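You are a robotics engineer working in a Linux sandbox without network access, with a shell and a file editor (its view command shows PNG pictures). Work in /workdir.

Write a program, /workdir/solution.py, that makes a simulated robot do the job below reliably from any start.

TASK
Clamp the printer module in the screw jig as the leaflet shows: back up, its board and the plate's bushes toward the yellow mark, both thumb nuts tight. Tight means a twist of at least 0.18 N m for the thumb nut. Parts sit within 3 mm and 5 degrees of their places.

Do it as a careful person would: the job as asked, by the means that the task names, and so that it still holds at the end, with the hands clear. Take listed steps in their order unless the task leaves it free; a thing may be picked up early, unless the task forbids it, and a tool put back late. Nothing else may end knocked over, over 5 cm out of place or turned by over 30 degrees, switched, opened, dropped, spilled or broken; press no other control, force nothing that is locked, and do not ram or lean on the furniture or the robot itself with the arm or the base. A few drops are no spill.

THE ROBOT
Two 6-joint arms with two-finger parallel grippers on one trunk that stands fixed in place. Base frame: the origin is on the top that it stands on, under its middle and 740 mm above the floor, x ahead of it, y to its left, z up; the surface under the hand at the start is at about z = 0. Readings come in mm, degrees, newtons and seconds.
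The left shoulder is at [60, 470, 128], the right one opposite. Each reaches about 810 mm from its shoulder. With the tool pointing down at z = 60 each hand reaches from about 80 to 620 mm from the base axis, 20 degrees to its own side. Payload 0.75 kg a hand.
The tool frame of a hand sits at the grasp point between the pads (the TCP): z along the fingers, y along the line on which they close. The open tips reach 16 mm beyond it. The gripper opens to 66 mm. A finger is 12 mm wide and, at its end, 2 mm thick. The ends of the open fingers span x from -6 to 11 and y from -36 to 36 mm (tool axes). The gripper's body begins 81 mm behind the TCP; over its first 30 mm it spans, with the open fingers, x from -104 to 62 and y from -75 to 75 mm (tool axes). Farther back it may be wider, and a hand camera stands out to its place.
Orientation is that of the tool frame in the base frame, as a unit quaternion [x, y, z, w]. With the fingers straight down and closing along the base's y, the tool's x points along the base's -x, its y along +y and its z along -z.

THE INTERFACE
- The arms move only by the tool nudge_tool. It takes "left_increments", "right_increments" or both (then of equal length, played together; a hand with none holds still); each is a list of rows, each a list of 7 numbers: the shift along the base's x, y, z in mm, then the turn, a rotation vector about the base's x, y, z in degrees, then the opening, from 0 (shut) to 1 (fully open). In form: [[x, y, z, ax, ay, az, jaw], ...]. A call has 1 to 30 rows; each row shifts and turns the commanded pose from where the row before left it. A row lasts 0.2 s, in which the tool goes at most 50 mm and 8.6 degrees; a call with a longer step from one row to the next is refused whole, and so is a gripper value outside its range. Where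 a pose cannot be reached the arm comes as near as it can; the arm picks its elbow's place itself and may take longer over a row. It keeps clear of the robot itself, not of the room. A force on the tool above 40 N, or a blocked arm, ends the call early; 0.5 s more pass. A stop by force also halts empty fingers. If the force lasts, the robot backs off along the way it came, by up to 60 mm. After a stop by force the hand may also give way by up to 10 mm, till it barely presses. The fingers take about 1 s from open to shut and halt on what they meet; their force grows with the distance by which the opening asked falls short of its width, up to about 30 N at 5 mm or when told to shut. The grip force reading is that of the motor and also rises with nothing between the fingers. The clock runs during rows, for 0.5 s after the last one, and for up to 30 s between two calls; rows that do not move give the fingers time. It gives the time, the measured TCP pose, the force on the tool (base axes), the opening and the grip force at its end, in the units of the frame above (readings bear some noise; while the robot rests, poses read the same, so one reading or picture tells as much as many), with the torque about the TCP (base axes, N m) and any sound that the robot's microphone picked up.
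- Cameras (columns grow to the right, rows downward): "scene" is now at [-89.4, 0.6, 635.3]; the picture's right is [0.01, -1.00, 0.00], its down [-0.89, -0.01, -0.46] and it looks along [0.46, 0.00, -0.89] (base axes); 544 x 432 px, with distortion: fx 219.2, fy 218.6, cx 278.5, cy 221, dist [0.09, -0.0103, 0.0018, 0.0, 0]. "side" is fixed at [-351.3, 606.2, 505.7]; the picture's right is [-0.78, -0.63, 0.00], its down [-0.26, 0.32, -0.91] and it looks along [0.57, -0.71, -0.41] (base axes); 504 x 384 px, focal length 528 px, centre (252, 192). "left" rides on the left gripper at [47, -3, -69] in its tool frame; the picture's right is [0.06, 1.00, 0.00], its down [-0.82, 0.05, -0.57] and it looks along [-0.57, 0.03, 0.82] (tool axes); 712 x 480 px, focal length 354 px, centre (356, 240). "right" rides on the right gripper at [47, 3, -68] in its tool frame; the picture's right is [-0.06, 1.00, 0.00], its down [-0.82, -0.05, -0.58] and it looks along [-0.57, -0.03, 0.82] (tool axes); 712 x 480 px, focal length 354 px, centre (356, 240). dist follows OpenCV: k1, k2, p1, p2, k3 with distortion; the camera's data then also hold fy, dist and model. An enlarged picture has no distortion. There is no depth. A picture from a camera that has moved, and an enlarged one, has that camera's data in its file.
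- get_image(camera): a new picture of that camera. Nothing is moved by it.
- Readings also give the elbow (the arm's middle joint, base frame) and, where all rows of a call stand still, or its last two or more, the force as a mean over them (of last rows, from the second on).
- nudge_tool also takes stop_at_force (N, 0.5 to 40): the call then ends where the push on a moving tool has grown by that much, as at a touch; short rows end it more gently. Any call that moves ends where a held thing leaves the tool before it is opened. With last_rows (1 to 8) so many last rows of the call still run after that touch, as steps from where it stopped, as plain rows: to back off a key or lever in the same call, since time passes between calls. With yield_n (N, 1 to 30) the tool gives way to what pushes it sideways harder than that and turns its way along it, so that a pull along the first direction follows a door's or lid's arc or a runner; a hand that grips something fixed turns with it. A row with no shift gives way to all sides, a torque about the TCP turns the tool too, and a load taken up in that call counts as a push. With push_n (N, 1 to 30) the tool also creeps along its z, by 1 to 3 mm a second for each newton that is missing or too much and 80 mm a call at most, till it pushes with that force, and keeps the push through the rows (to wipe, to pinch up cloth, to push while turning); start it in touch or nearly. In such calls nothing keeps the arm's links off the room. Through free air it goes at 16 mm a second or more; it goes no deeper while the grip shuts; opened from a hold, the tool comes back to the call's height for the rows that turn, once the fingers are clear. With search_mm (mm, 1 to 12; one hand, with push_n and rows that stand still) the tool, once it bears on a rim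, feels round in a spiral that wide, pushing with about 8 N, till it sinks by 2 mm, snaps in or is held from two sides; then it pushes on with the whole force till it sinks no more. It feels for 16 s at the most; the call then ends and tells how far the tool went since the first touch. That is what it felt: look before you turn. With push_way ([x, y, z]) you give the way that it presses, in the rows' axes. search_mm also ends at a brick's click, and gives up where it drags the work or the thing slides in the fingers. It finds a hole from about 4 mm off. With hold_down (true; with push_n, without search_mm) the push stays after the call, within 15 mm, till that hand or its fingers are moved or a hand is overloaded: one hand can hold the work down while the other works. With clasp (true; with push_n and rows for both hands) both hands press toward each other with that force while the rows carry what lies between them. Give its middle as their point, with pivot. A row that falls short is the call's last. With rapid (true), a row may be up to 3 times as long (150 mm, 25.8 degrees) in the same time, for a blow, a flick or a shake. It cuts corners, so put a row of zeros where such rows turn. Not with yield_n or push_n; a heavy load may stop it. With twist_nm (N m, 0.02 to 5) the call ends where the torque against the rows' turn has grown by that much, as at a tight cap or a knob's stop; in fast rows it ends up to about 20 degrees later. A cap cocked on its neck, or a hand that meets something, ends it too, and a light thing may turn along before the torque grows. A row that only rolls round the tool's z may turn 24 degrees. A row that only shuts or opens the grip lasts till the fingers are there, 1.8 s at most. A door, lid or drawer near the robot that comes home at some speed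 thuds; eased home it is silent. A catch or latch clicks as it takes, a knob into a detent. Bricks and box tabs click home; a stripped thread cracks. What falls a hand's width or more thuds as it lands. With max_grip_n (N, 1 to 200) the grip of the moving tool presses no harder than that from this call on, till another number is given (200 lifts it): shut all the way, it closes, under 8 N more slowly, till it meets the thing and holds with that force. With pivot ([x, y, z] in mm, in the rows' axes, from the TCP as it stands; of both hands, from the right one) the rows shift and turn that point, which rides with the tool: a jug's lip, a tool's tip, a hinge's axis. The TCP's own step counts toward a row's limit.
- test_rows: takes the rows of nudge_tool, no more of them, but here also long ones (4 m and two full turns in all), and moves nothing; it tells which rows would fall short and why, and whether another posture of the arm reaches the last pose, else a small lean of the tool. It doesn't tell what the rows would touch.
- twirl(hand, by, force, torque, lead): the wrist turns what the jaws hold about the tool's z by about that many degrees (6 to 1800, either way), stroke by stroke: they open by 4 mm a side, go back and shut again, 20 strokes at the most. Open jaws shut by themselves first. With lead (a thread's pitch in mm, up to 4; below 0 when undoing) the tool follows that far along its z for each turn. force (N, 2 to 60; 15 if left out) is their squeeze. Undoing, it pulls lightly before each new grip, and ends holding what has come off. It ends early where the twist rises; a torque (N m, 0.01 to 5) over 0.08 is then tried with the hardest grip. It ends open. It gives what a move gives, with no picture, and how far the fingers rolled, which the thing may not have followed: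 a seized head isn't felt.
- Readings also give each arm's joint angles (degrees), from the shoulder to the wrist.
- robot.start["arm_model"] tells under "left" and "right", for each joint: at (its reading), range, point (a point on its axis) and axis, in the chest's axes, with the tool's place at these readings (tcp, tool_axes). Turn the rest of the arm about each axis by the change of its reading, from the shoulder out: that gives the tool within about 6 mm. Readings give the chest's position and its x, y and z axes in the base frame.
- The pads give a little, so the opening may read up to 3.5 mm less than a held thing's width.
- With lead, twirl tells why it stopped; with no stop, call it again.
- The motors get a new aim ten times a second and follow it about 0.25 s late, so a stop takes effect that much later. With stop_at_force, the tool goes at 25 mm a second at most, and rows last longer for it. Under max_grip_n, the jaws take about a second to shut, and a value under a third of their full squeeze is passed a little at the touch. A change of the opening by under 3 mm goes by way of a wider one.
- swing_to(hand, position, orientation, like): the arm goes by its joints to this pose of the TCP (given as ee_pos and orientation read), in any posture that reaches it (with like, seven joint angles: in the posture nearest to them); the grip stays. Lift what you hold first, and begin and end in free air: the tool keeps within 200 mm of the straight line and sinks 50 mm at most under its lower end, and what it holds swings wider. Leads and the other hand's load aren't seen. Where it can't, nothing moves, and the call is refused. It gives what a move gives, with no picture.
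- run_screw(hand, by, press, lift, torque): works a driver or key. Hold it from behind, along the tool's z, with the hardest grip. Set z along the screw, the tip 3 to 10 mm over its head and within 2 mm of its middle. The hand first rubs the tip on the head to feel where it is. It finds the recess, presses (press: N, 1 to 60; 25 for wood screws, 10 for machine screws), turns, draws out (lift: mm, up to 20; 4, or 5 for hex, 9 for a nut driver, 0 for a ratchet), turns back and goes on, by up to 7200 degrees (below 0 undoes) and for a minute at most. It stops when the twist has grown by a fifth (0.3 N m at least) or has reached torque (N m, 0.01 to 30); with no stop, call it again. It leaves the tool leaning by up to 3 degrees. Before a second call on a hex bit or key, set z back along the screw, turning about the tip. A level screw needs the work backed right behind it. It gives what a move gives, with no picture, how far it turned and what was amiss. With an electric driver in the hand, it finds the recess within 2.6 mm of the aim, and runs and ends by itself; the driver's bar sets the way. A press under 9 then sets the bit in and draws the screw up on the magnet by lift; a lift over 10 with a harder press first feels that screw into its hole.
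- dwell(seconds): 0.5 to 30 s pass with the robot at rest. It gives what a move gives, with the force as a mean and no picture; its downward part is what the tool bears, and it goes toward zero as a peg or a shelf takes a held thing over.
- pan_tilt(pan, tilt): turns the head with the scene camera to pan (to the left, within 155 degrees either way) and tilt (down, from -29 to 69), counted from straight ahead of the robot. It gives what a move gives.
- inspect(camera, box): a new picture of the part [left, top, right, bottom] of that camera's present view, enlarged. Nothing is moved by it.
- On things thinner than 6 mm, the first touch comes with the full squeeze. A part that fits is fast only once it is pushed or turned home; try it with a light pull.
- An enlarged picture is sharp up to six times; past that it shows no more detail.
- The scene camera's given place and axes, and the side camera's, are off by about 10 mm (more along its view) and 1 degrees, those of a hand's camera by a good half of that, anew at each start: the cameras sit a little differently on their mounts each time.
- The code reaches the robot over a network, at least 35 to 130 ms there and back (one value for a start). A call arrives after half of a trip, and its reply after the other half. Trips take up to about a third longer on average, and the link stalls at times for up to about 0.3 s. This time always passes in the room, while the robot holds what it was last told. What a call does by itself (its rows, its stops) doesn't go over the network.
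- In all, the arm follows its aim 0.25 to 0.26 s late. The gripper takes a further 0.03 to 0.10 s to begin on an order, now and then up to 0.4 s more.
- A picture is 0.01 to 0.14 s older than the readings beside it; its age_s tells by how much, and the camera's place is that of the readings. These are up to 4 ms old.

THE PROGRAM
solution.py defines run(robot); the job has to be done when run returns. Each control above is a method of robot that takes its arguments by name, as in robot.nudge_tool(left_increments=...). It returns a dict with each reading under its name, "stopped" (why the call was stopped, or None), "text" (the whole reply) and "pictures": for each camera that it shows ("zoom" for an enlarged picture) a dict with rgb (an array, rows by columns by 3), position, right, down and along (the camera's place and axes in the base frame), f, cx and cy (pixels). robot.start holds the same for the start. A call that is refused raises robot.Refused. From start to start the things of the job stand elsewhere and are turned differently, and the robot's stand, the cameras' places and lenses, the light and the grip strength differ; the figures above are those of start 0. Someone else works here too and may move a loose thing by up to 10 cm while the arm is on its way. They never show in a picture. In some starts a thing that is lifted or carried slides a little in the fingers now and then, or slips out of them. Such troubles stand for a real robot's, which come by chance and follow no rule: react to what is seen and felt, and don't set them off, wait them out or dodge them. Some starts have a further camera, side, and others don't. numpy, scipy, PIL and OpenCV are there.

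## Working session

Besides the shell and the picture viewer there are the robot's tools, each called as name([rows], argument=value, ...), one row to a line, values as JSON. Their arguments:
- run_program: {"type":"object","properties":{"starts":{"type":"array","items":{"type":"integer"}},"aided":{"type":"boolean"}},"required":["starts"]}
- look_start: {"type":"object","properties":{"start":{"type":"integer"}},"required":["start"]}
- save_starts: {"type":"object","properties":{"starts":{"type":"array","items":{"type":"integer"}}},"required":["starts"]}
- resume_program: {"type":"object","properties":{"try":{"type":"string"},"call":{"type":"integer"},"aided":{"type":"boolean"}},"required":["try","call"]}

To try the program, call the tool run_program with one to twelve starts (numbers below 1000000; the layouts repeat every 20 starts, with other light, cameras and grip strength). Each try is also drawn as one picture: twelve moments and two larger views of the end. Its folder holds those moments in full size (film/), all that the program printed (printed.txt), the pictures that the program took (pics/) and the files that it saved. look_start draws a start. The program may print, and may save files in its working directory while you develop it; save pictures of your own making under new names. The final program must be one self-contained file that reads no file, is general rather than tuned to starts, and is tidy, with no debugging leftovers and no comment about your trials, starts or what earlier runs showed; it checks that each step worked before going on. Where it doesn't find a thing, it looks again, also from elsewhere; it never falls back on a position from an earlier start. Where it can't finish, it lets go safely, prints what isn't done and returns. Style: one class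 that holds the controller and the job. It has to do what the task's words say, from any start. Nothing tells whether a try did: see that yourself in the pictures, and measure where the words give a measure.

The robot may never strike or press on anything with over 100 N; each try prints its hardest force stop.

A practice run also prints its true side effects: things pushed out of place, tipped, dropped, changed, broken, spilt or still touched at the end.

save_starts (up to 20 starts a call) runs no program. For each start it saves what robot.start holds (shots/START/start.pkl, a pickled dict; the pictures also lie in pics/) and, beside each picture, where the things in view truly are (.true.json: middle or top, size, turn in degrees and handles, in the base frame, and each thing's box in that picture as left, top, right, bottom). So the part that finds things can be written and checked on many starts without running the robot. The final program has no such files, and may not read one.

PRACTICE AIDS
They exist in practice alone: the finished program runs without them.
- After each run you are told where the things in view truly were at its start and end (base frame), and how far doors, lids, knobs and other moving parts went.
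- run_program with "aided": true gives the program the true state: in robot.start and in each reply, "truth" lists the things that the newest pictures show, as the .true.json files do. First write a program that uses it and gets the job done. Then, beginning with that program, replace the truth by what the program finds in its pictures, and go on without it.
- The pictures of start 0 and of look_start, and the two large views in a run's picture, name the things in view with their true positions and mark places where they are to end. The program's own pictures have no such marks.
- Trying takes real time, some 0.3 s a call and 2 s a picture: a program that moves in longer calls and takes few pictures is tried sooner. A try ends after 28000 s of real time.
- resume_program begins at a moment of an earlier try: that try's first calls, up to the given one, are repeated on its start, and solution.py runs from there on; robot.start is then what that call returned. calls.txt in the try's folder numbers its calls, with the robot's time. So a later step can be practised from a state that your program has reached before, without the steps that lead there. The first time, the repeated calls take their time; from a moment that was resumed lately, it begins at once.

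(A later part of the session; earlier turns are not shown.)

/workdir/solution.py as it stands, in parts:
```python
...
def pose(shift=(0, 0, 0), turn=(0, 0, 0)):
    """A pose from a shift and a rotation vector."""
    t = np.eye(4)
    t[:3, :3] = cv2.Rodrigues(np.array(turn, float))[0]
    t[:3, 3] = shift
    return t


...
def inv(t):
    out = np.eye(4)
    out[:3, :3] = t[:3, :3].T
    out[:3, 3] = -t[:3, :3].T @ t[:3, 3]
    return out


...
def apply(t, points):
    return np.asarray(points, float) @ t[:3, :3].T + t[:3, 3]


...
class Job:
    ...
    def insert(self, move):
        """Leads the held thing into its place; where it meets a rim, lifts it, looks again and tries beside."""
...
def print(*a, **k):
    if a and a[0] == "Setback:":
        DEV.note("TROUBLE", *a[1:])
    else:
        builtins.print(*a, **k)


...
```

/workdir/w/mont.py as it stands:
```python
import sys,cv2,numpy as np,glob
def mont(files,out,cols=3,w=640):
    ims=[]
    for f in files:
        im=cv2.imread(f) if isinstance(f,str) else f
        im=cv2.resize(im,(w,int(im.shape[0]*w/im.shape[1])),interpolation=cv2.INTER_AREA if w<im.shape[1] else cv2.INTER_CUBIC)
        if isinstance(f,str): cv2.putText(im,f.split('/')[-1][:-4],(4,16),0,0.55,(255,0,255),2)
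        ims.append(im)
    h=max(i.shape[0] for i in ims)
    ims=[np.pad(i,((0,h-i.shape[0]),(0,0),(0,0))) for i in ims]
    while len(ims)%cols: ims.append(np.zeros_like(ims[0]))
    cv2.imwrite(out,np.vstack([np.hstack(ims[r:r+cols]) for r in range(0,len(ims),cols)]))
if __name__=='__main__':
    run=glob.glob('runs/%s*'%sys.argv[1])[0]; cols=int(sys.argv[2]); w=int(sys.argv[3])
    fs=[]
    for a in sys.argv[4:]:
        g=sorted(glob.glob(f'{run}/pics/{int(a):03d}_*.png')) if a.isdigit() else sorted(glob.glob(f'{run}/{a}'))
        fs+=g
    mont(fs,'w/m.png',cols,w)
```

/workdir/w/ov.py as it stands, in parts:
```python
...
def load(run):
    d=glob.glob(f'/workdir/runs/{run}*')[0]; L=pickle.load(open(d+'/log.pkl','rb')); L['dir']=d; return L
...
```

```bash
cd /workdir && awk -F'[][|]' '$2>=108 && $2<=170' runs/022_start114/notes.txt | cut -c1-190 | grep -v "FIND\|step" | head -50; python3 w/mont.py 022_start114 3 500 v124.jpg v129.jpg v140.jpg v147.jpg v165.jpg v167.jpg
```

```text
[108|163]   see module l sup 0.8 n 248 sur 0.12 [ 0.07  0.02 -0.02 -0.   -0.03 -0.03] 
[108|163]   see+ module l sup 0.8 n 247 sur 0.1 [ 0.18  0.02 -0.03 -0.06 -0.   -0.01] 
[108|163]   see jig l sup 1.0 n 60 sur 0.19 [-0.03  0.04 -0.1   0.01  0.02 -0.1 ] 
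[108|163]   true [('module', [317.0, -90.0, 92.0], 90.0, 180)] est [320.92 -86.76  74.91] off [-0.18 -0.53 58.34 -0.34  0.25  0.05]
[110|165]   see module l sup 0.76 n 238 sur 0.11 [-0.05 -0.03  0.04 -0.03 -0.01 -0.03] 
[110|165]   see+ module l sup 0.76 n 237 sur 0.05 [-0.03 -0.04  0.05 -0.06 -0.01 -0.04] 
[110|165]   see jig l sup 0.97 n 73 sur 0.08 [ 0.01 -0.06  0.01 -0.01  0.02  0.03] 
[110|165]   true [('module', [318.0, -90.0, 53.0], 90.0, 180)] est [321.68 -87.19  36.34] off [ 0.25  0.23 19.77 -0.08 -0.04  0.04]
[111|168]     dip  [0.37 0.   0.   0.  ] -> [ 0.06  0.49 16.44 -0.18  0.22  0.1 ] -0.0 [-2.2, 4.6, 3.0]
[112|169]     dip  [0.37 0.   0.   0.  ] -> [-0.96 -0.47 10.46 -0.57  0.81  0.  ] -0.22 [-8.2, 13.1, -0.3]
[115|173]     dip  [0.37 0.   0.   0.  ] -> [ 0.69  0.2  -0.04 -0.43  0.32  0.22] 0.11 [-8.0, 15.0, 2.6]
[116|174]     dip  [0.37 0.   0.   0.  ] -> [ 1.41  0.1  -0.03 -0.43  0.32  0.22] 0.35 [-7.7, 13.6, 4.6]
[117|176]     dip  [0.37 0.   0.   0.  ] -> [ 1.82  0.3  -0.03 -0.43  0.32  0.22] 0.63 [-7.7, 14.2, 4.2]
[118|177]     dip  [0.37 0.   0.   0.  ] -> [ 2.47  0.93 -0.1  -0.41  0.15  0.15] 0.89 [-0.7, 3.4, 10.0]
[119|178]     dip  [0.37 0.   0.   0.  ] -> [ 2.68  0.92 -0.1  -0.41  0.15  0.15] 1.22 [-2.9, 9.4, 11.1]
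[119|178]   slid in [ 2.68  0.92 -0.1  -0.41  0.15  0.15]
[121|181] grip left 66 -> 66.1 0.0
[124|184]   see jig l sup 0.95 n 225 sur 0.55 [-0.47  0.24 -0.06 -0.3   0.1   0.04] 
[124|184]   see module l sup 0.96 n 231 sur 0.47 [-0.18 -0.73  0.13 -0.21  0.28  0.12] 
[124|184] placed module False [ 2.75  0.01  0.27 -0.49  0.47  0.11]
[124|184] PLAN module [321.54 -89.7   16.84] right cost 0.01 grasp [-3.4  2.3 25. ] [ 1. -0. -0.] to jig [ 0.   0.  16.5] 0.8s
[129|197]   see module r sup 0.0 n 0 sur 4.98 [-42.99  26.4  -35.62  -2.63   6.7   -1.56] BAD
[129|197]   see+ module r sup 0.0 n 0 sur 5.04 [-43.81  18.73 -39.2   -6.3   13.98  15.54] BAD
[129|197] TROUBLE the module is not where it was
[131|200] grip right 66 -> 65.9 0.0
[144|206] PLAN module [314.26 -87.66  27.35] right cost 1.01 grasp [-3.4  2.3 25. ] [ 1. -0. -0.] to jig [ 0.   0.  16.5] 2.0s
[147|252]   see module r sup 0.0 n 0 sur 4.45 [  6.12 -29.07 -90.99  -6.28  -9.3    7.26] BAD
[147|252]   see+ module r sup 0.0 n 0 sur 3.5 [  0.87 -19.72 -45.73  11.94 -13.7   -3.27] BAD
[147|252] TROUBLE the module is not where it was
[149|255] grip right 66 -> 65.9 0.0
[162|262] PLAN module [320.11 -89.62  19.19] right cost 1.31 grasp [-0.57  2.3  25.35] [ 0.98 -0.   -0.17] to jig [ 0.   0.  16.5] 0.8s
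[165|306]   see module r sup 0.22 n 51 sur 1.46 [14.98 -8.72 12.72 -3.2  -0.58 -0.63] BAD
[165|306]   see+ module r sup 0.75 n 110 sur 0.76 [  5.39 -10.35   2.98   1.74  -1.78  -0.19] 
[165|306]   see jig r sup 0.9 n 243 sur 1.31 [-3.3  -1.31 -0.16 -1.32  1.45 -2.31] 
[167|309]   see module r sup 0.72 n 158 sur 0.95 [-0.38  0.01  0.39  0.82  0.54 -0.48] 
[167|309]   see+ module r sup 0.89 n 205 sur 1.35 [-3.06  1.78 -2.7   4.35  3.38 -0.39] 
[167|309]   see jig r sup 0.92 n 301 sur 0.66 [-0.14 -0.54 -0.41  0.11  0.25  0.01] 
[169|311]   see module r sup 0.87 n 283 sur 0.45 [-0.36  0.3  -0.06  0.22  0.04 -0.06] 
[169|311]   see+ module r sup 0.86 n 284 sur 0.12 [-0.36  0.31 -0.07  0.27  0.05 -0.06] 
[169|311]   see jig r sup 0.97 n 315 sur 0.71 [ 0.46  0.01  0.07  0.16  0.21 -0.2 ] 
[169|311] placed module False [ 2.45  0.26  0.43 -0.07 -0.14  0.16]
```

View /workdir/w/m.png

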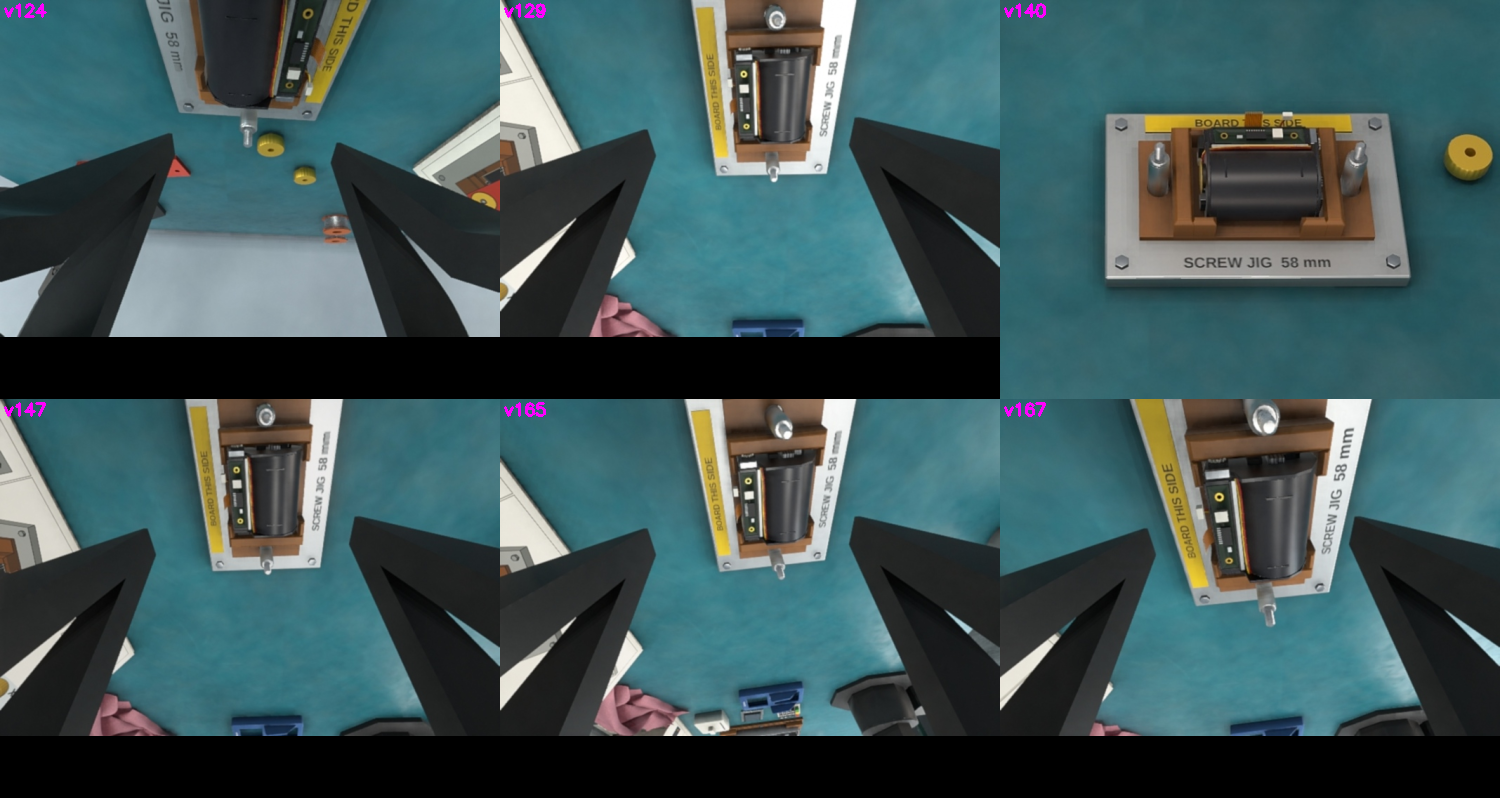

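```bash
cd /workdir && awk -F'[][|]' '$2>=125 && $2<=165' runs/022_start119/notes.txt | cut -c1-170 | grep -v "FIND\|step\|see+" | head -50; python3 w/ov.py 022_start119 3 500 129:jig 131:jig 133:jig 137:jig 137:plate
```

```text
[129|188]   see plate r sup 0.81 n 376 sur 0.61 [ 0.08 -0.21 -0.11  0.14  0.1   0.3 ] 
[129|188]   see jig r sup 0.0 n 0 sur 3.96 [ 7.88  8.75  2.31 -0.51 -2.23 -0.38] BAD
[129|188]   true [('plate', [162.0, -140.0, 96.0], -90.0, 1)] est [ 152.17 -149.96   85.8 ] off [ 57.31 -57.81  36.31  -0.23  -0.04  -0.09]
[131|191]   see plate r sup 0.79 n 358 sur 0.42 [-0.03  0.11 -0.04  0.12 -0.04 -0.23] 
[131|191]   see jig r sup 0.73 n 65 sur 0.27 [ 0.14  1.14  0.49  0.03  0.01 -0.17] 
[131|191]   true [('plate', [250.0, -112.0, 87.0], -90.0, 0)] est [ 238.6  -121.37   77.38] off [28.58 28.39 27.88  0.06 -0.25  0.53]
[133|193]   see plate r sup 0.79 n 361 sur 0.18 [-0.    0.01  0.01  0.13 -0.   -0.02] 
[133|193]   see jig r sup 0.0 n 0 sur 0.0 [0. 0. 0. 0. 0. 0.] BAD
[133|193]   true [('plate', [221.0, -83.0, 87.0], -90.0, 0)] est [210.38 -92.52  77.7 ] off [-0.19  0.09 28.21  0.27  0.13  0.22]
[135|195]   see plate r sup 0.8 n 365 sur 0.12 [-0.01  0.01 -0.    0.08  0.    0.01] 
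[135|195]   see jig r sup 0.88 n 52 sur 0.35 [ 0.48  0.36 -0.27 -0.02 -0.1  -0.08] 
[135|195]   true [('plate', [221.0, -83.0, 75.0], -91.0, 0)] est [209.63 -92.11  66.07] off [-0.55 -0.74 16.57  0.1   0.02 -0.38]
[136|198]     trim [ 0.   -0.24 -0.   -0.29] -> [-0.57 -0.24 16.33  0.33  0.12  0.21] -0.93 [1.2, 2.5, 0.9]
[137|199]     trim [ 0.   -0.12 -0.    0.13] -> [-0.68 -0.25 16.33  0.33  0.12  0.21] -1.01 [1.5, 1.4, -0.5]
[138|200]     trim [ 0.   -0.13 -0.    0.13] -> [-0.58  0.15 16.33  0.33  0.12  0.21] -1.0 [1.4, 3.4, -0.2]
[139|202]     dip  [0.56 0.   0.   0.  ] -> [-0.43 -0.29 14.25  0.2  -0.22  0.22] 0.22 [-2.4, -7.3, 3.8]
[140|203]     dip  [0.56 0.   0.   0.  ] -> [-0.53 -0.19 14.16  0.2  -0.22  0.22] 0.76 [-4.0, -9.9, 8.2]
[141|204]     dip  [0.56 0.   0.   0.  ] -> [-0.71 -0.16 14.12  0.08 -0.22  0.22] 1.26 [-4.9, -10.2, 12.8]
[141|204] blocked [-0.71 -0.16 14.12  0.08 -0.22  0.22]
[145|208]   see plate r sup 0.82 n 373 sur 0.09 [-0.01 -0.03  0.02 -0.03  0.03 -0.03] 
[145|208]   see jig r sup 0.88 n 52 sur 0.23 [ 0.02  0.14 -0.09  0.03 -0.02 -0.03] 
[145|208]   true [('plate', [221.0, -84.0, 75.0], -90.0, 1)] est [209.77 -92.96  65.96] off [ 0.3  -0.6  16.47 -0.04 -0.2   0.19]
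[146|210]     trim [ 0.   -0.12 -0.28  0.  ] -> [ 0.78  0.45 16.5   0.07 -0.21  0.3 ] -1.02 [-1.7, -5.4, -3.6]
[147|212]     trim [ 0.   0.1 -0.3  0. ] -> [-0.83  0.36 17.05  0.08  0.25  0.31] -0.97 [-3.0, -3.9, -2.0]
[148|213]     trim [0.   0.   0.   0.31] -> [-0.92  0.36 17.15  0.08  0.26  0.08] -1.05 [1.5, 1.9, -0.7]
[149|214]     dip  [0.56 0.   0.   0.  ] -> [-0.9   0.46 14.31  0.07 -0.08  0.1 ] 0.14 [-1.5, -1.9, 5.5]
[150|216]     dip  [0.56 0.   0.   0.  ] -> [-1.01  0.55 14.12  0.07 -0.08  0.1 ] 0.66 [-3.9, -9.6, 7.6]
[151|217]     dip  [0.56 0.   0.   0.  ] -> [-1.11  0.65 14.02  0.06 -0.08  0.1 ] 1.2 [-3.4, -9.8, 13.5]
[151|217] blocked [-1.11  0.65 14.02  0.06 -0.08  0.1 ]
[154|219]   see plate r sup 0.83 n 370 sur 0.3 [ 0.   -0.05  0.05 -0.07 -0.17 -0.05] 
[154|219]   see jig r sup 0.88 n 53 sur 0.2 [-0.03 -0.12  0.09 -0.03  0.02  0.03] 
[154|219]   true [('plate', [221.0, -84.0, 75.0], -90.0, 1)] est [210.05 -92.91  65.76] off [ 0.25 -0.32 16.26 -0.2  -0.23 -0.11]
[155|222]     trim [ 0.   -0.   -0.23 -0.  ] -> [-0.15 -0.17 16.33 -0.19 -0.01 -0.1 ] -1.0 [-0.5, -0.4, -0.6]
[156|223]     trim [ 0.   -0.   -0.13 -0.  ] -> [-0.39 -0.1  16.52 -0.19  0.11 -0.1 ] -1.03 [0.6, -0.7, -1.4]
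[157|224]     dip  [0.56 0.   0.   0.  ] -> [-0.35 -0.15 13.85 -0.32 -0.23 -0.19] 0.14 [-4.3, -10.7, 2.2]
[158|226]     dip  [0.56 0.   0.   0.  ] -> [-0.86  0.04 13.75 -0.32 -0.23 -0.2 ] 0.6 [-1.7, -6.2, 10.5]
[159|227]     dip  [0.56 0.   0.   0.  ] -> [-1.22  0.05 13.88 -0.32 -0.34 -0.21] 1.04 [-4.0, -9.2, 13.2]
[159|227] blocked [-1.22  0.05 13.88 -0.32 -0.34 -0.21]
[162|229]   see plate r sup 0.82 n 372 sur 0.18 [-0.01  0.04  0.04  0.05  0.08  0.04] 
[162|229]   see jig r sup 0.87 n 52 sur 0.21 [ 0.01 -0.12  0.05 -0.03 -0.04 -0.05] 
[162|229]   true [('plate', [222.0, -84.0, 76.0], -90.0, 1)] est [210.26 -92.7   66.67] off [ 0.04 -0.11 17.18 -0.25 -0.16  0.05]
[163|232]     dip  [0.56 0.   0.   0.  ] -> [ 0.96 -0.1  14.34 -0.28 -0.5   0.19] 0.29 [-3.7, -6.9, 2.2]
[164|233]     dip  [0.56 0.   0.   0.  ] -> [ 0.81  0.01 13.96 -0.27 -0.61  0.07] 0.72 [-4.1, -12.2, 7.6]
[165|234]     dip  [0.56 0.   0.   0.  ] -> [ 0.6   0.1  13.86 -0.27 -0.62  0.07] 1.24 [-4.3, -11.3, 11.5]
[165|234] blocked [ 0.6   0.1  13.86 -0.27 -0.62  0.07]Traceback (most recent call last):
  File "/workdir/w/ov.py", line 31, in <module>
    n,name=a.split(':'); f=max([f for f in L['fits'] if f['n']==int(n) and f['name'].startswith(name)],key=lambda f:f['seen'].support); v=view(L,f); r=f['seen']
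                           ~~~^^^^^^^^^^^^^^^^^^^^^^^^^^^^^^^^^^^^^^^^^^^^^^^^^^^^^^^^^^^^^^^^^^^^^^^^^^^^^^^^^^^^^^^^^^^^^^^^^^^^^^^^
ValueError: max() iterable argument is empty
```

View /workdir/w/m.png

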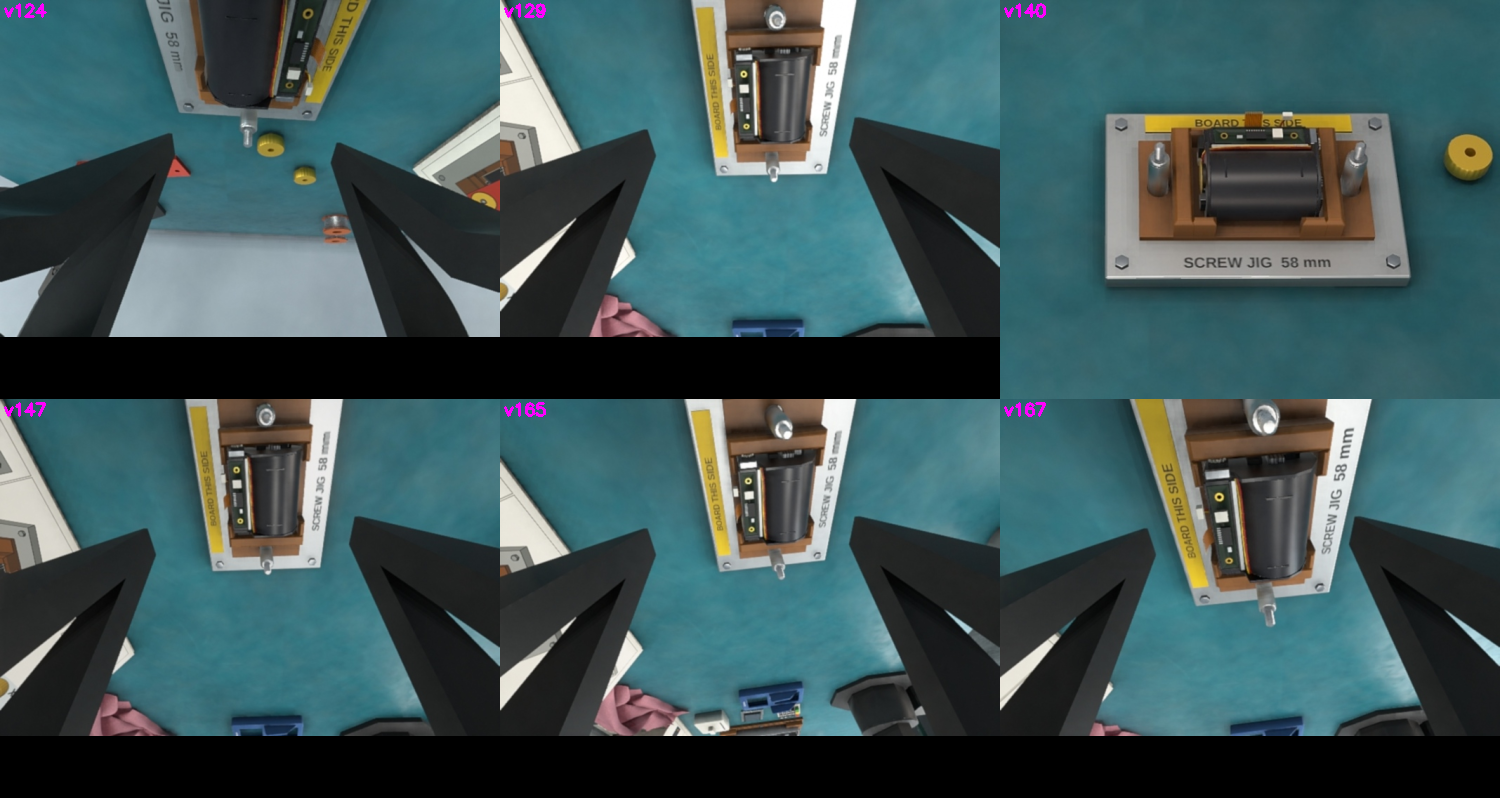

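```bash
cd /workdir && python3 w/ov.py 022_start119 3 500 129:jig 131:jig 133:jig 135:jig 135:plate 145:jig; python3 w/mont.py 022_start119 3 500 v129.jpg v131.jpg v135.jpg; cp w/m.png w/m2.png;  python3 w/ov.py 022_start119 3 500 129:jig 131:jig 135:jig; python3 -c "
import cv2,numpy as np
cv2.imwrite('w/m.png',np.vstack([cv2.imread('w/m2.png'),cv2.imread('w/m.png')]))"
```

```text
(no output)
```

View /workdir/w/m.png

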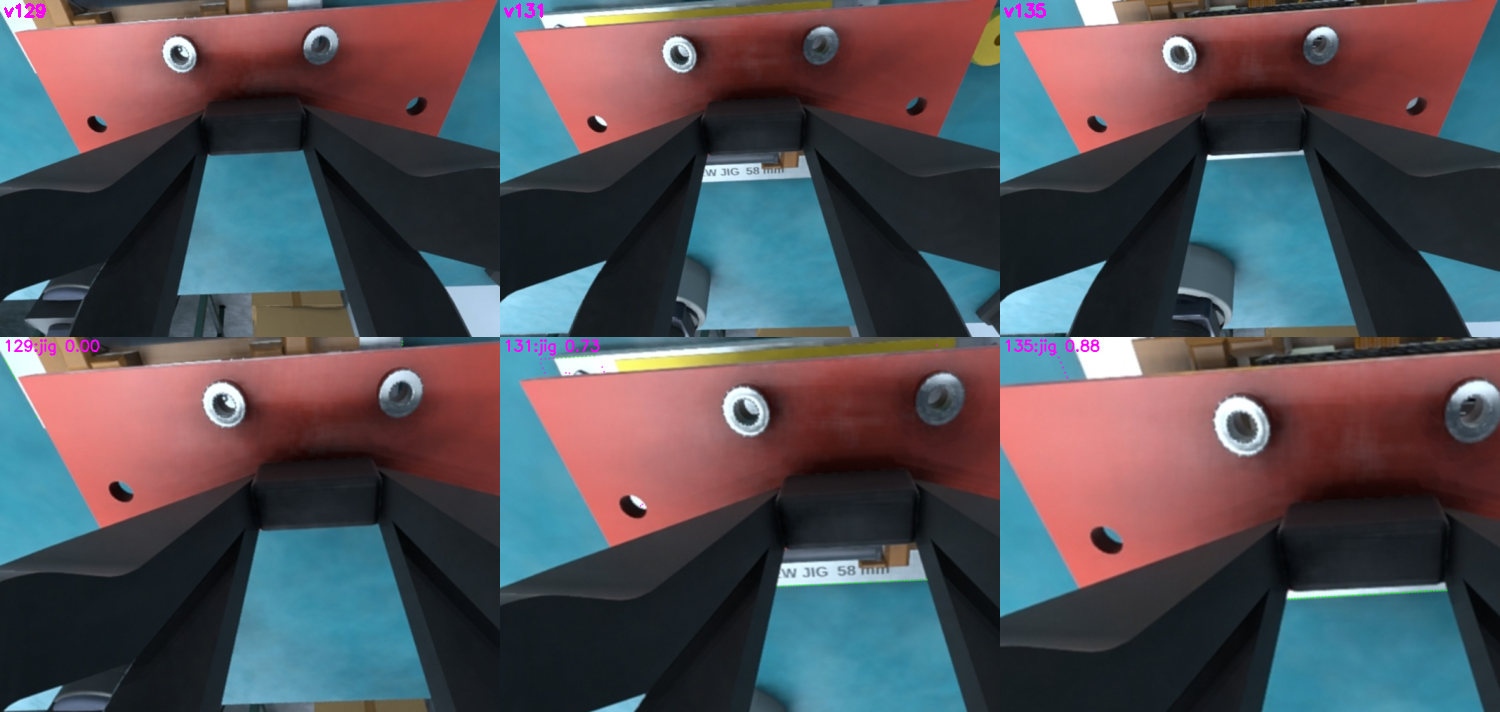

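```bash
cd /workdir && awk -F'[][|]' '($2>=36 && $2<=80) || ($2>=232 && $2<=294)' runs/022_start136/notes.txt | cut -c1-150 | grep -v "FIND\|step\|see+\|trim" | head -90; python3 w/ov.py 022_start136 3 500 39:jig 41:jig 43:jig 238:jig 240:jig 267:module
```

```text
[39|56]   see nest r sup 0.91 n 154 sur 0.5 [ 0.    0.11 -0.1  -0.07 -0.01  0.31] 
[39|56]   see jig r sup 0.97 n 100 sur 1.75 [ 2.7   5.67  1.3   0.27 -0.29  0.03] 
[39|56]   true [('nest', [202.0, 17.0, 94.0], 90.0, 1)] est [228.57   8.07  82.96] off [-57.64 -62.99  70.96  -0.49  -0.3    0.32]
[41|59]   see nest r sup 0.92 n 156 sur 0.26 [ 0.   -0.01 -0.13  0.14 -0.07  0.01] 
[41|59]   see jig r sup 1.0 n 188 sur 1.08 [ 1.25  0.09  0.06 -0.15 -0.47  0.09] 
[41|59]   true [('nest', [265.0, 40.0, 85.0], 90.0, 1)] est [291.55  29.93  74.83] off [-80.37  -0.64  62.83  -0.05  -0.23   0.02]
[43|62]   see nest r sup 0.91 n 150 sur 0.28 [ 0.06 -0.03  0.01  0.15 -0.12  0.04] 
[43|62]   see jig r sup 0.0 n 0 sur 0.0 [0. 0. 0. 0. 0. 0.] BAD
[43|62]   true [('nest', [267.0, -40.0, 88.0], 90.0, 1)] est [290.71 -50.26  77.65] off [-0.19  0.38 65.65  0.34 -0.22 -0.03]
[46|65]   see nest r sup 0.91 n 148 sur 0.27 [ 0.   -0.03 -0.15  0.11  0.05  0.06] 
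[46|65]   see jig r sup 1.0 n 60 sur 0.74 [-0.09  0.57  0.22  0.11  0.04 -0.45] 
[46|65]   stud False [-0.6 -2.2]
[46|65]   true [('nest', [267.0, -41.0, 64.0], 90.0, 1)] est [289.42 -51.14  53.04] off [ 0.81 -0.99 41.04  0.09 -0.03  0.42]
[54|77]     dip  [0.48 0.   0.   0.  ] -> [-0.43 -0.24 38.15 -0.35  0.19  0.17] -0.03 [-5.6, -8.0, -0.4]
[55|78]     dip  [0.48 0.   0.   0.  ] -> [-0.42 -0.44 36.62 -0.59  0.07  0.06] 0.26 [-2.3, -4.1, 3.4]
[56|80]     dip  [0.38 0.   0.   0.  ] -> [-0.52 -0.44 36.12 -0.59  0.07  0.06] 0.59 [-5.0, -9.6, 5.5]
[57|81]     dip  [0.32 0.   0.   0.  ] -> [-0.52 -0.34 36.12 -0.59  0.07  0.06] 0.89 [-3.4, -6.6, 7.9]
[58|82]     dip  [0.32 0.   0.   0.  ] -> [-0.59 -0.02 35.88 -0.81  0.18 -0.07] 1.13 [-4.3, -8.8, 10.2]
[58|82] blocked [-0.59 -0.02 35.88 -0.81  0.18 -0.07]
[61|85]   see nest r sup 0.91 n 148 sur 1.26 [ 0.18 -0.5   0.38 -0.5   0.21  0.36] 
[61|85]   see jig r sup 1.0 n 60 sur 0.86 [-0.34  0.47  0.19  0.14  0.09 -0.46] 
[61|85]   stud True [-0.4 -3.2]
[61|85]   true [('nest', [267.0, -39.0, 67.0], 90.0, 2)] est [291.37 -48.85  56.26] off [-0.14  0.45 44.25 -0.02  0.48  0.55]
[64|90]     dip  [0.48 0.   0.   0.  ] -> [-0.21  1.   40.15 -0.06 -0.12 -0.22] -0.12 [-2.7, -4.6, 0.6]
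[65|91]     dip  [0.48 0.   0.   0.  ] -> [ 0.35  0.91 37.61 -0.28 -0.23 -0.21] 0.24 [-1.9, -1.8, 3.4]
[66|92]     dip  [0.48 0.   0.   0.  ] -> [ 0.34  0.75 35.24 -0.4  -0.46 -0.2 ] 0.4 [-3.9, -5.7, 5.1]
[67|94]     dip  [0.21 0.   0.   0.  ] -> [ 0.25  0.91 34.27 -0.52 -0.46 -0.2 ] 0.46 [-4.1, -7.1, 3.9]
[71|100]     dip  [0.48 0.   0.   0.  ] -> [ 1.9   0.98 18.73  0.21  0.36  0.7 ] 1.1 [-3.1, -7.8, 7.2]
[71|100] blocked [ 1.9   0.98 18.73  0.21  0.36  0.7 ]
[76|104]   see nest r sup 0.42 n 42 sur 0.72 [-0.2  -0.38 -0.22 -0.07  0.11 -0.1 ] BAD
[76|104]   see jig r sup 1.0 n 12 sur 0.05 [ 0.02 -0.02 -0.01 -0.01 -0.    0.03] BAD
[76|104]   stud True [0.  0.2]
[76|104]   true [('nest', [266.0, -41.0, 69.0], 89.0, 9)] est [288.8  -49.56  59.06] off [ 0.63 -2.11 47.06 -8.39  1.94 -0.04]
[79|109]     dip  [0.48 0.   0.   0.  ] -> [-0.28  0.62 43.77 -7.81  2.15  0.09] 0.09 [-1.8, -3.3, 2.0]
[80|111]     dip  [0.48 0.   0.   0.  ] -> [ 0.23  0.22 39.84 -8.05  1.81  0.09] 0.14 [-1.0, -0.6, 2.7]
[236|329]   see module l sup 0.92 n 322 sur 0.39 [-0.16 -0.01  0.05  0.04  0.17  0.14] 
[236|329]   see jig l sup 0.71 n 137 sur 2.08 [-0.46  5.85  3.44 -0.53 -0.83  3.34] 
[236|329]   true [('module', [209.0, 15.0, 101.0], 86.0, 178)] est [229.21  11.07  82.22] off [-57.13 -61.25  65.78   0.66   0.93  -3.33]
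[238|332]   see module l sup 0.93 n 322 sur 0.12 [-0.02 -0.03  0.04 -0.05 -0.02 -0.04] 
[238|332]   see jig l sup 0.33 n 50 sur 1.79 [-0.85  3.53 -3.12  0.66  0.05  0.15] BAD
[238|332]   true [('module', [323.0, 2.0, 95.0], 90.0, 177)] est [345.35   6.67  75.56] off [-55.64  54.97  59.1   -0.23   0.32  -0.07]
[240|335]   see module l sup 0.92 n 323 sur 0.35 [ 0.05  0.08 -0.09  0.17 -0.12 -0.06] 
[240|335]   see jig l sup 0.41 n 15 sur 0.77 [-0.09  2.27  1.3   0.13 -0.24  0.17] BAD
[240|335]   true [('module', [267.0, -47.0, 96.0], 90.0, 177)] est [289.91 -46.34  75.1 ] off [-1.27  0.87 58.6  -0.08  0.45  0.23]
[242|337]   see module l sup 0.94 n 314 sur 0.22 [-0.07 -0.01  0.04  0.01  0.11  0.08] 
[242|337]   see jig l sup 0.72 n 76 sur 2.06 [-3.33  4.36 -4.88  0.33  0.27  0.26] 
[242|337]   true [('module', [265.0, -50.0, 59.0], 90.0, 178)] est [284.07 -51.4   43.06] off [ 4.35 -3.9  26.55 -0.28 -0.33 -0.48]
[250|349]     dip  [0.4 0.  0.  0. ] -> [ 1.77  0.65 25.02  0.51  0.62  0.17] 0.02 [-1.0, 1.2, 3.2]
[251|350]     dip  [0.4 0.  0.  0. ] -> [ 1.96  0.53 23.12  0.42  0.7   0.24] 0.22 [-1.6, 1.9, 2.6]
[252|352]     dip  [0.4 0.  0.  0. ] -> [ 1.51  0.19 18.81  0.34  0.94  0.17] 0.32 [-2.0, 3.7, 3.5]
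[253|353]     dip  [0.4 0.  0.  0. ] -> [ 1.2  -0.17 14.61  0.17  1.09  0.17] 0.43 [-5.7, 12.5, 2.4]
[254|354]     dip  [0.26 0.   0.   0.  ] -> [ 1.91 -0.21 13.22 -0.01  1.09  0.31] 0.42 [-3.1, 6.7, 6.1]
[255|356]     dip  [0.12 0.   0.   0.  ] -> [ 2.84  0.16 13.22  0.    0.92  0.31] 0.43 [-2.2, 5.9, 5.6]
[256|357]     dip  [0.12 0.   0.   0.  ] -> [ 3.03  0.27 13.12  0.    0.92  0.31] 0.49 [-6.3, 15.7, 3.3]
[257|359]     dip  [0.11 0.   0.   0.  ] -> [ 3.26  0.36 13.13 -0.08  0.84  0.3 ] 0.58 [-5.7, 13.9, 2.9]
[258|360]     dip  [0.11 0.   0.   0.  ] -> [ 3.98  0.54 12.91  0.01  0.76  0.31] 0.6 [0.0, -0.3, 8.2]
[260|363]     dip  [0.4 0.  0.  0. ] -> [ 3.85 -0.41 12.14  0.03 -0.95  0.38] 0.38 [4.4, -8.0, 9.2]
[261|364]     dip  [0.4 0.  0.  0. ] -> [ 4.36 -0.21 12.16 -0.05 -1.2   0.54] 0.83 [-5.3, 10.5, 4.9]
[262|366]     dip  [0.4 0.  0.  0. ] -> [ 5.92  0.25 11.84  0.04 -1.44  0.55] 1.06 [1.4, 0.4, 11.2]
[262|366] blocked [ 5.92  0.25 11.84  0.04 -1.44  0.55]
[267|370]   see module l sup 0.24 n 67 sur 1.24 [-0.21  0.7   0.38 -0.13 -0.15  0.18] BAD
[267|370]   see jig l sup 1.0 n 80 sur 1.76 [-0.59 -0.58 -0.63 -0.06 -0.39 -1.07] 
[267|370]   true [('module', [270.0, -45.0, 54.0], 89.0, 171)] est [289.98 -48.84  39.26] off [ 2.41  2.9  22.76  6.18 -8.7  -0.16]
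[269|374]     dip  [0.42 0.   0.   0.  ] -> [-0.27 -0.68 15.17  5.34 -8.08  0.05] 0.1 [-7.8, 16.6, -0.9]
[270|376]     dip  [0.34 0.   0.   0.  ] -> [ 0.49 -0.69 15.09  5.18 -8.25  0.05] 0.34 [-0.5, 1.8, 7.0]
[271|377]     dip  [0.33 0.   0.   0.  ] -> [ 0.83 -0.63 14.88  5.27 -8.34 -0.02] 0.68 [1.3, -1.7, 10.6]
[272|379]     dip  [0.31 0.   0.   0.  ] -> [ 1.4  -0.65 14.59  5.12 -8.51 -0.1 ] 0.91 [3.1, -3.6, 12.7]
[273|380]     dip  [0.28 0.   0.   0.  ] -> [ 1.78 -0.72 14.5   5.12 -8.67 -0.09] 1.24 [-0.8, 5.1, 11.9]
[273|380] blocked [ 1.78 -0.72 14.5   5.12 -8.67 -0.09]
[276|383]   see module l sup 0.96 n 339 sur 0.48 [ 0.06  0.14  0.02  0.24 -0.2  -0.  ] 
[276|383]   see jig l sup 0.85 n 125 sur 1.58 [-0.2  -1.34 -1.76  0.05 -0.05 -0.43] 
[276|383]   true [('module', [269.0, -48.0, 54.0], 90.0, 179)] est [287.18 -46.9   39.02] off [ 1.4   0.88 22.52  0.05 -0.4   0.45]
[278|386]     dip  [0.41 0.   0.   0.  ] -> [ 2.2   1.05 22.23 -0.14  0.05 -0.01] -0.87 [2.3, -6.3, 4.4]
[279|388]     dip  [0.41 0.   0.   0.  ] -> [ 2.61  0.95 18.65 -0.23  0.29 -0.03] -0.19 [-7.7, 17.4, 0.1]
[280|389]     dip  [0.41 0.   0.   0.  ] -> [ 3.46  1.12 18.23 -0.21 -0.04 -0.  ] 0.56 [5.2, -10.2, 10.9]
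[281|391]     dip  [0.4 0.  0.  0. ] -> [ 4.09  0.99 15.83 -0.21 -0.06 -0.32] 0.71 [6.1, -12.3, 13.0]
[282|392]     dip  [0.39 0.   0.   0.  ] -> [ 3.85  0.36 11.55 -0.37 -0.08 -0.46] 1.21 [3.6, -9.6, 11.3]
[285|396]     dip  [0.41 0.   0.   0.  ] -> [ 1.46 -0.05  9.9   0.06 -0.78 -0.19] 1.14 [4.6, -9.1, 14.4]
[285|396] blocked [ 1.46 -0.05  9.9   0.06 -0.78 -0.19]
[288|398]   see module l sup 0.1 n 39 sur 1.09 [-0.28  0.67 -0.05 -0.2  -0.08  0.02] BAD
[288|398]   see jig l sup 0.88 n 125 sur 0.35 [-0.02 -0.25 -0.16  0.04 -0.15  0.02] 
[288|398]   true [('module', [268.0, -45.0, 53.0], 92.0, 167)] est [286.69 -47.67  38.48] off [  2.29   0.53  21.97   1.45 -14.59   2.75]
[293|406]     dip  [0.44 0.   0.   0.  ] -> [  1.36  -0.17  13.79   0.71 -14.1    0.1 ] -0.42 [-5.4, 12.0, 0.4]
[294|408]     dip  [0.2 0.  0.  0. ] -> [  1.14  -0.33  10.91   0.54 -13.94   0.11] -0.07 [-9.6, 22.5, -2.4]
[294|408] TROUBLE the left hand cannot reach where it has to go
```

```bash
cd /workdir && cat > w/camerr.py <<'E'
import sys,pickle,glob; sys.path.insert(0,'.')
import solution as S, numpy as np
from scipy.optimize import least_squares
np.set_printoptions(precision=1,suppress=True,linewidth=150)
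MID={'nest':(0,0,11),'module':None,'plate':(0,7.5,11),'nut':(0,0,8)}
out={}
for d in sorted(glob.glob('runs/01[6-9]_*')+glob.glob('runs/02*_*')):
    try: L=pickle.load(open(d+'/log.pkl','rb'))
    except Exception: continue
    fs=[f for f in L['fits'] if f['camera']=='scene camera' and f['n']<20]
    P,Q=[],[]
    for name in ('nest','plate','nut 1','nut 2','module'):
        c=[f for f in fs if f['name']==name and f['seen'].good and f['truth']]
        if name=='nut 2':
            c=[f for f in c if np.linalg.norm(f['seen'].at[:3,3]-n1)>30]
        if not c: continue
        f=max(c,key=lambda f:f['seen'].support); k=name.split()[0]
        if name=='nut 1': n1=f['seen'].at[:3,3]
        p=S.apply(f['seen'].at,MID[k] or (0,3,16))
        w=S.apply(S.inv(f['frames'][None]),p)
        t=[np.array(t['centre']) for t in f['truth'] if t['name'].split()[-1]==k]
        if not t: continue
        t=min(t,key=lambda t:np.linalg.norm(t-w))
        if np.linalg.norm(t-w)>60: continue
        # into the frame of the overview camera
        P.append((p,f['given'])); Q.append(t)
    if len(P)<5: continue
    def res(x):
        r=[]
        for (p,g),q in zip(P,Q):
            s=S.apply(S.inv(g@S.pose(x[:3],np.radians(x[3:]))),q)
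            r+=list((s[:2]/s[2]-p[:2]/p[2])*p[2]/0.7)+[(s[2]-p[2])/8]
        return np.array(r)
    r=least_squares(res,np.zeros(6)); out[d.split('start')[1]]=r.x
    print(d[5:],r.x,round(r.cost,1))
X=np.array(list(out.values())); print(len(X),'mean',X.mean(0),'sd',X.std(0),'max',np.abs(X).max(0))
E
python3 w/camerr.py | tail -16; grep -h "slid in" runs/01[78]_*/notes.txt runs/022*/notes.txt | wc -l
python3 - <<'E'
import glob,re,numpy as np
np.set_printoptions(precision=2,suppress=True,linewidth=150)
R={}
for d in sorted(glob.glob('/workdir/runs/01[78]_*')+glob.glob('/workdir/runs/022_*')):
    name=None; dips=[]
    for l in open(d+'/notes.txt'):
        if 'PLAN' in l: name=re.search(r'PLAN (\w+)',l).group(1)
        if ' dip ' in l:
            a=re.search(r'-> \[(.*?)\] (\S+)',l); dips.append([float(x) for x in a.group(1).split()]+[float(a.group(2))])
        elif 'step' in l: dips=[]
        if 'slid in' in l and dips:
            D=np.array(dips); k=np.argmax(D[:,2]<D[-1,2]+0.5)
            R.setdefault(name,[]).append([D[-1,2],*(D[-1,:2]),*(D[k,:2]),D[k,6],len(D)-1-k,D[k,2]])
for n,v in R.items():
    v=np.array(v); print(n,len(v),'z end',np.percentile(v[:,0],[0,10,50,90,100]),'|x| end',np.percentile(abs(v[:,1]),[50,90,100]),'|x| first',np.percentile(abs(v[:,3]),[50,90,100]),'strain first',np.percentile(v[:,5],[10,50,90,100]),'more',v[:,6].mean())
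E
```

```text
018_start46 [  2.6   4.3 -23.7   0.1  -0.8  -0.2] 0.9
018_start52 [ 9.6 -5.   0.6 -0.8 -1.2  0.4] 0.7
018_start53 [-1.8  3.7  6.5  0.5  1.1 -0.6] 0.2
022_start100 [ 6.6  5.6 -1.6 -0.6 -0.4 -0.1] 1.0
022_start103 [12.   3.1 -6.   0.1  0.2  0.9] 0.1
022_start105 [  3.7  -8.2 -21.6  -0.    0.1  -0.3] 0.4
022_start114 [12.3  4.7  0.9  0.  -0.1  0.1] 0.4
022_start117 [ -6.3  -3.9 -12.2   0.5  -0.6   0.1] 0.4
022_start119 [-6.6 -9.6 10.7  0.1  0.1 -0.2] 0.3
022_start126 [ -6.4  -5.6 -26.6  -0.3  -0.3  -0.8] 1.1
022_start136 [-13.4  11.4   8.8  -1.5   0.3  -0.6] 0.8
022_start138 [-6.6 -1.1 29.  -0.4  0.3  0.7] 0.2
022_start146 [ 5.6  2.1 -5.2 -0.9  0.1 -0.1] 0.9
022_start152 [-5.7 -3.5  5.1 -0.5  0.  -0. ] 0.7
022_start157 [ 2.5 -6.3 -2.1  0.6  0.2  0.8] 0.5
48 mean [ 0.2 -0.  -3.  -0.3 -0.   0. ] sd [ 7.4  6.  11.5  0.5  0.6  0.5] max [13.7 13.4 29.   1.7  1.5  1.1]
117
nest 36 z end [-3.83 -1.55 -0.75  0.5   1.53] |x| end [0.48 1.17 1.6 ] |x| first [0.54 1.17 1.54] strain first [0.16 0.39 1.   1.29] more 2.0833333333333335
module 45 z end [-0.94 -0.31  0.52  1.1   2.1 ] |x| end [0.94 1.85 3.05] |x| first [0.57 1.37 2.3 ] strain first [0.02 0.35 0.5  0.69] more 2.577777777777778
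plate 36 z end [-1.75 -0.88 -0.45 -0.04  0.62] |x| end [0.4  0.77 2.19] |x| first [0.39 0.69 1.09] strain first [0.25 0.42 1.1  1.3 ] more 1.6666666666666667
```

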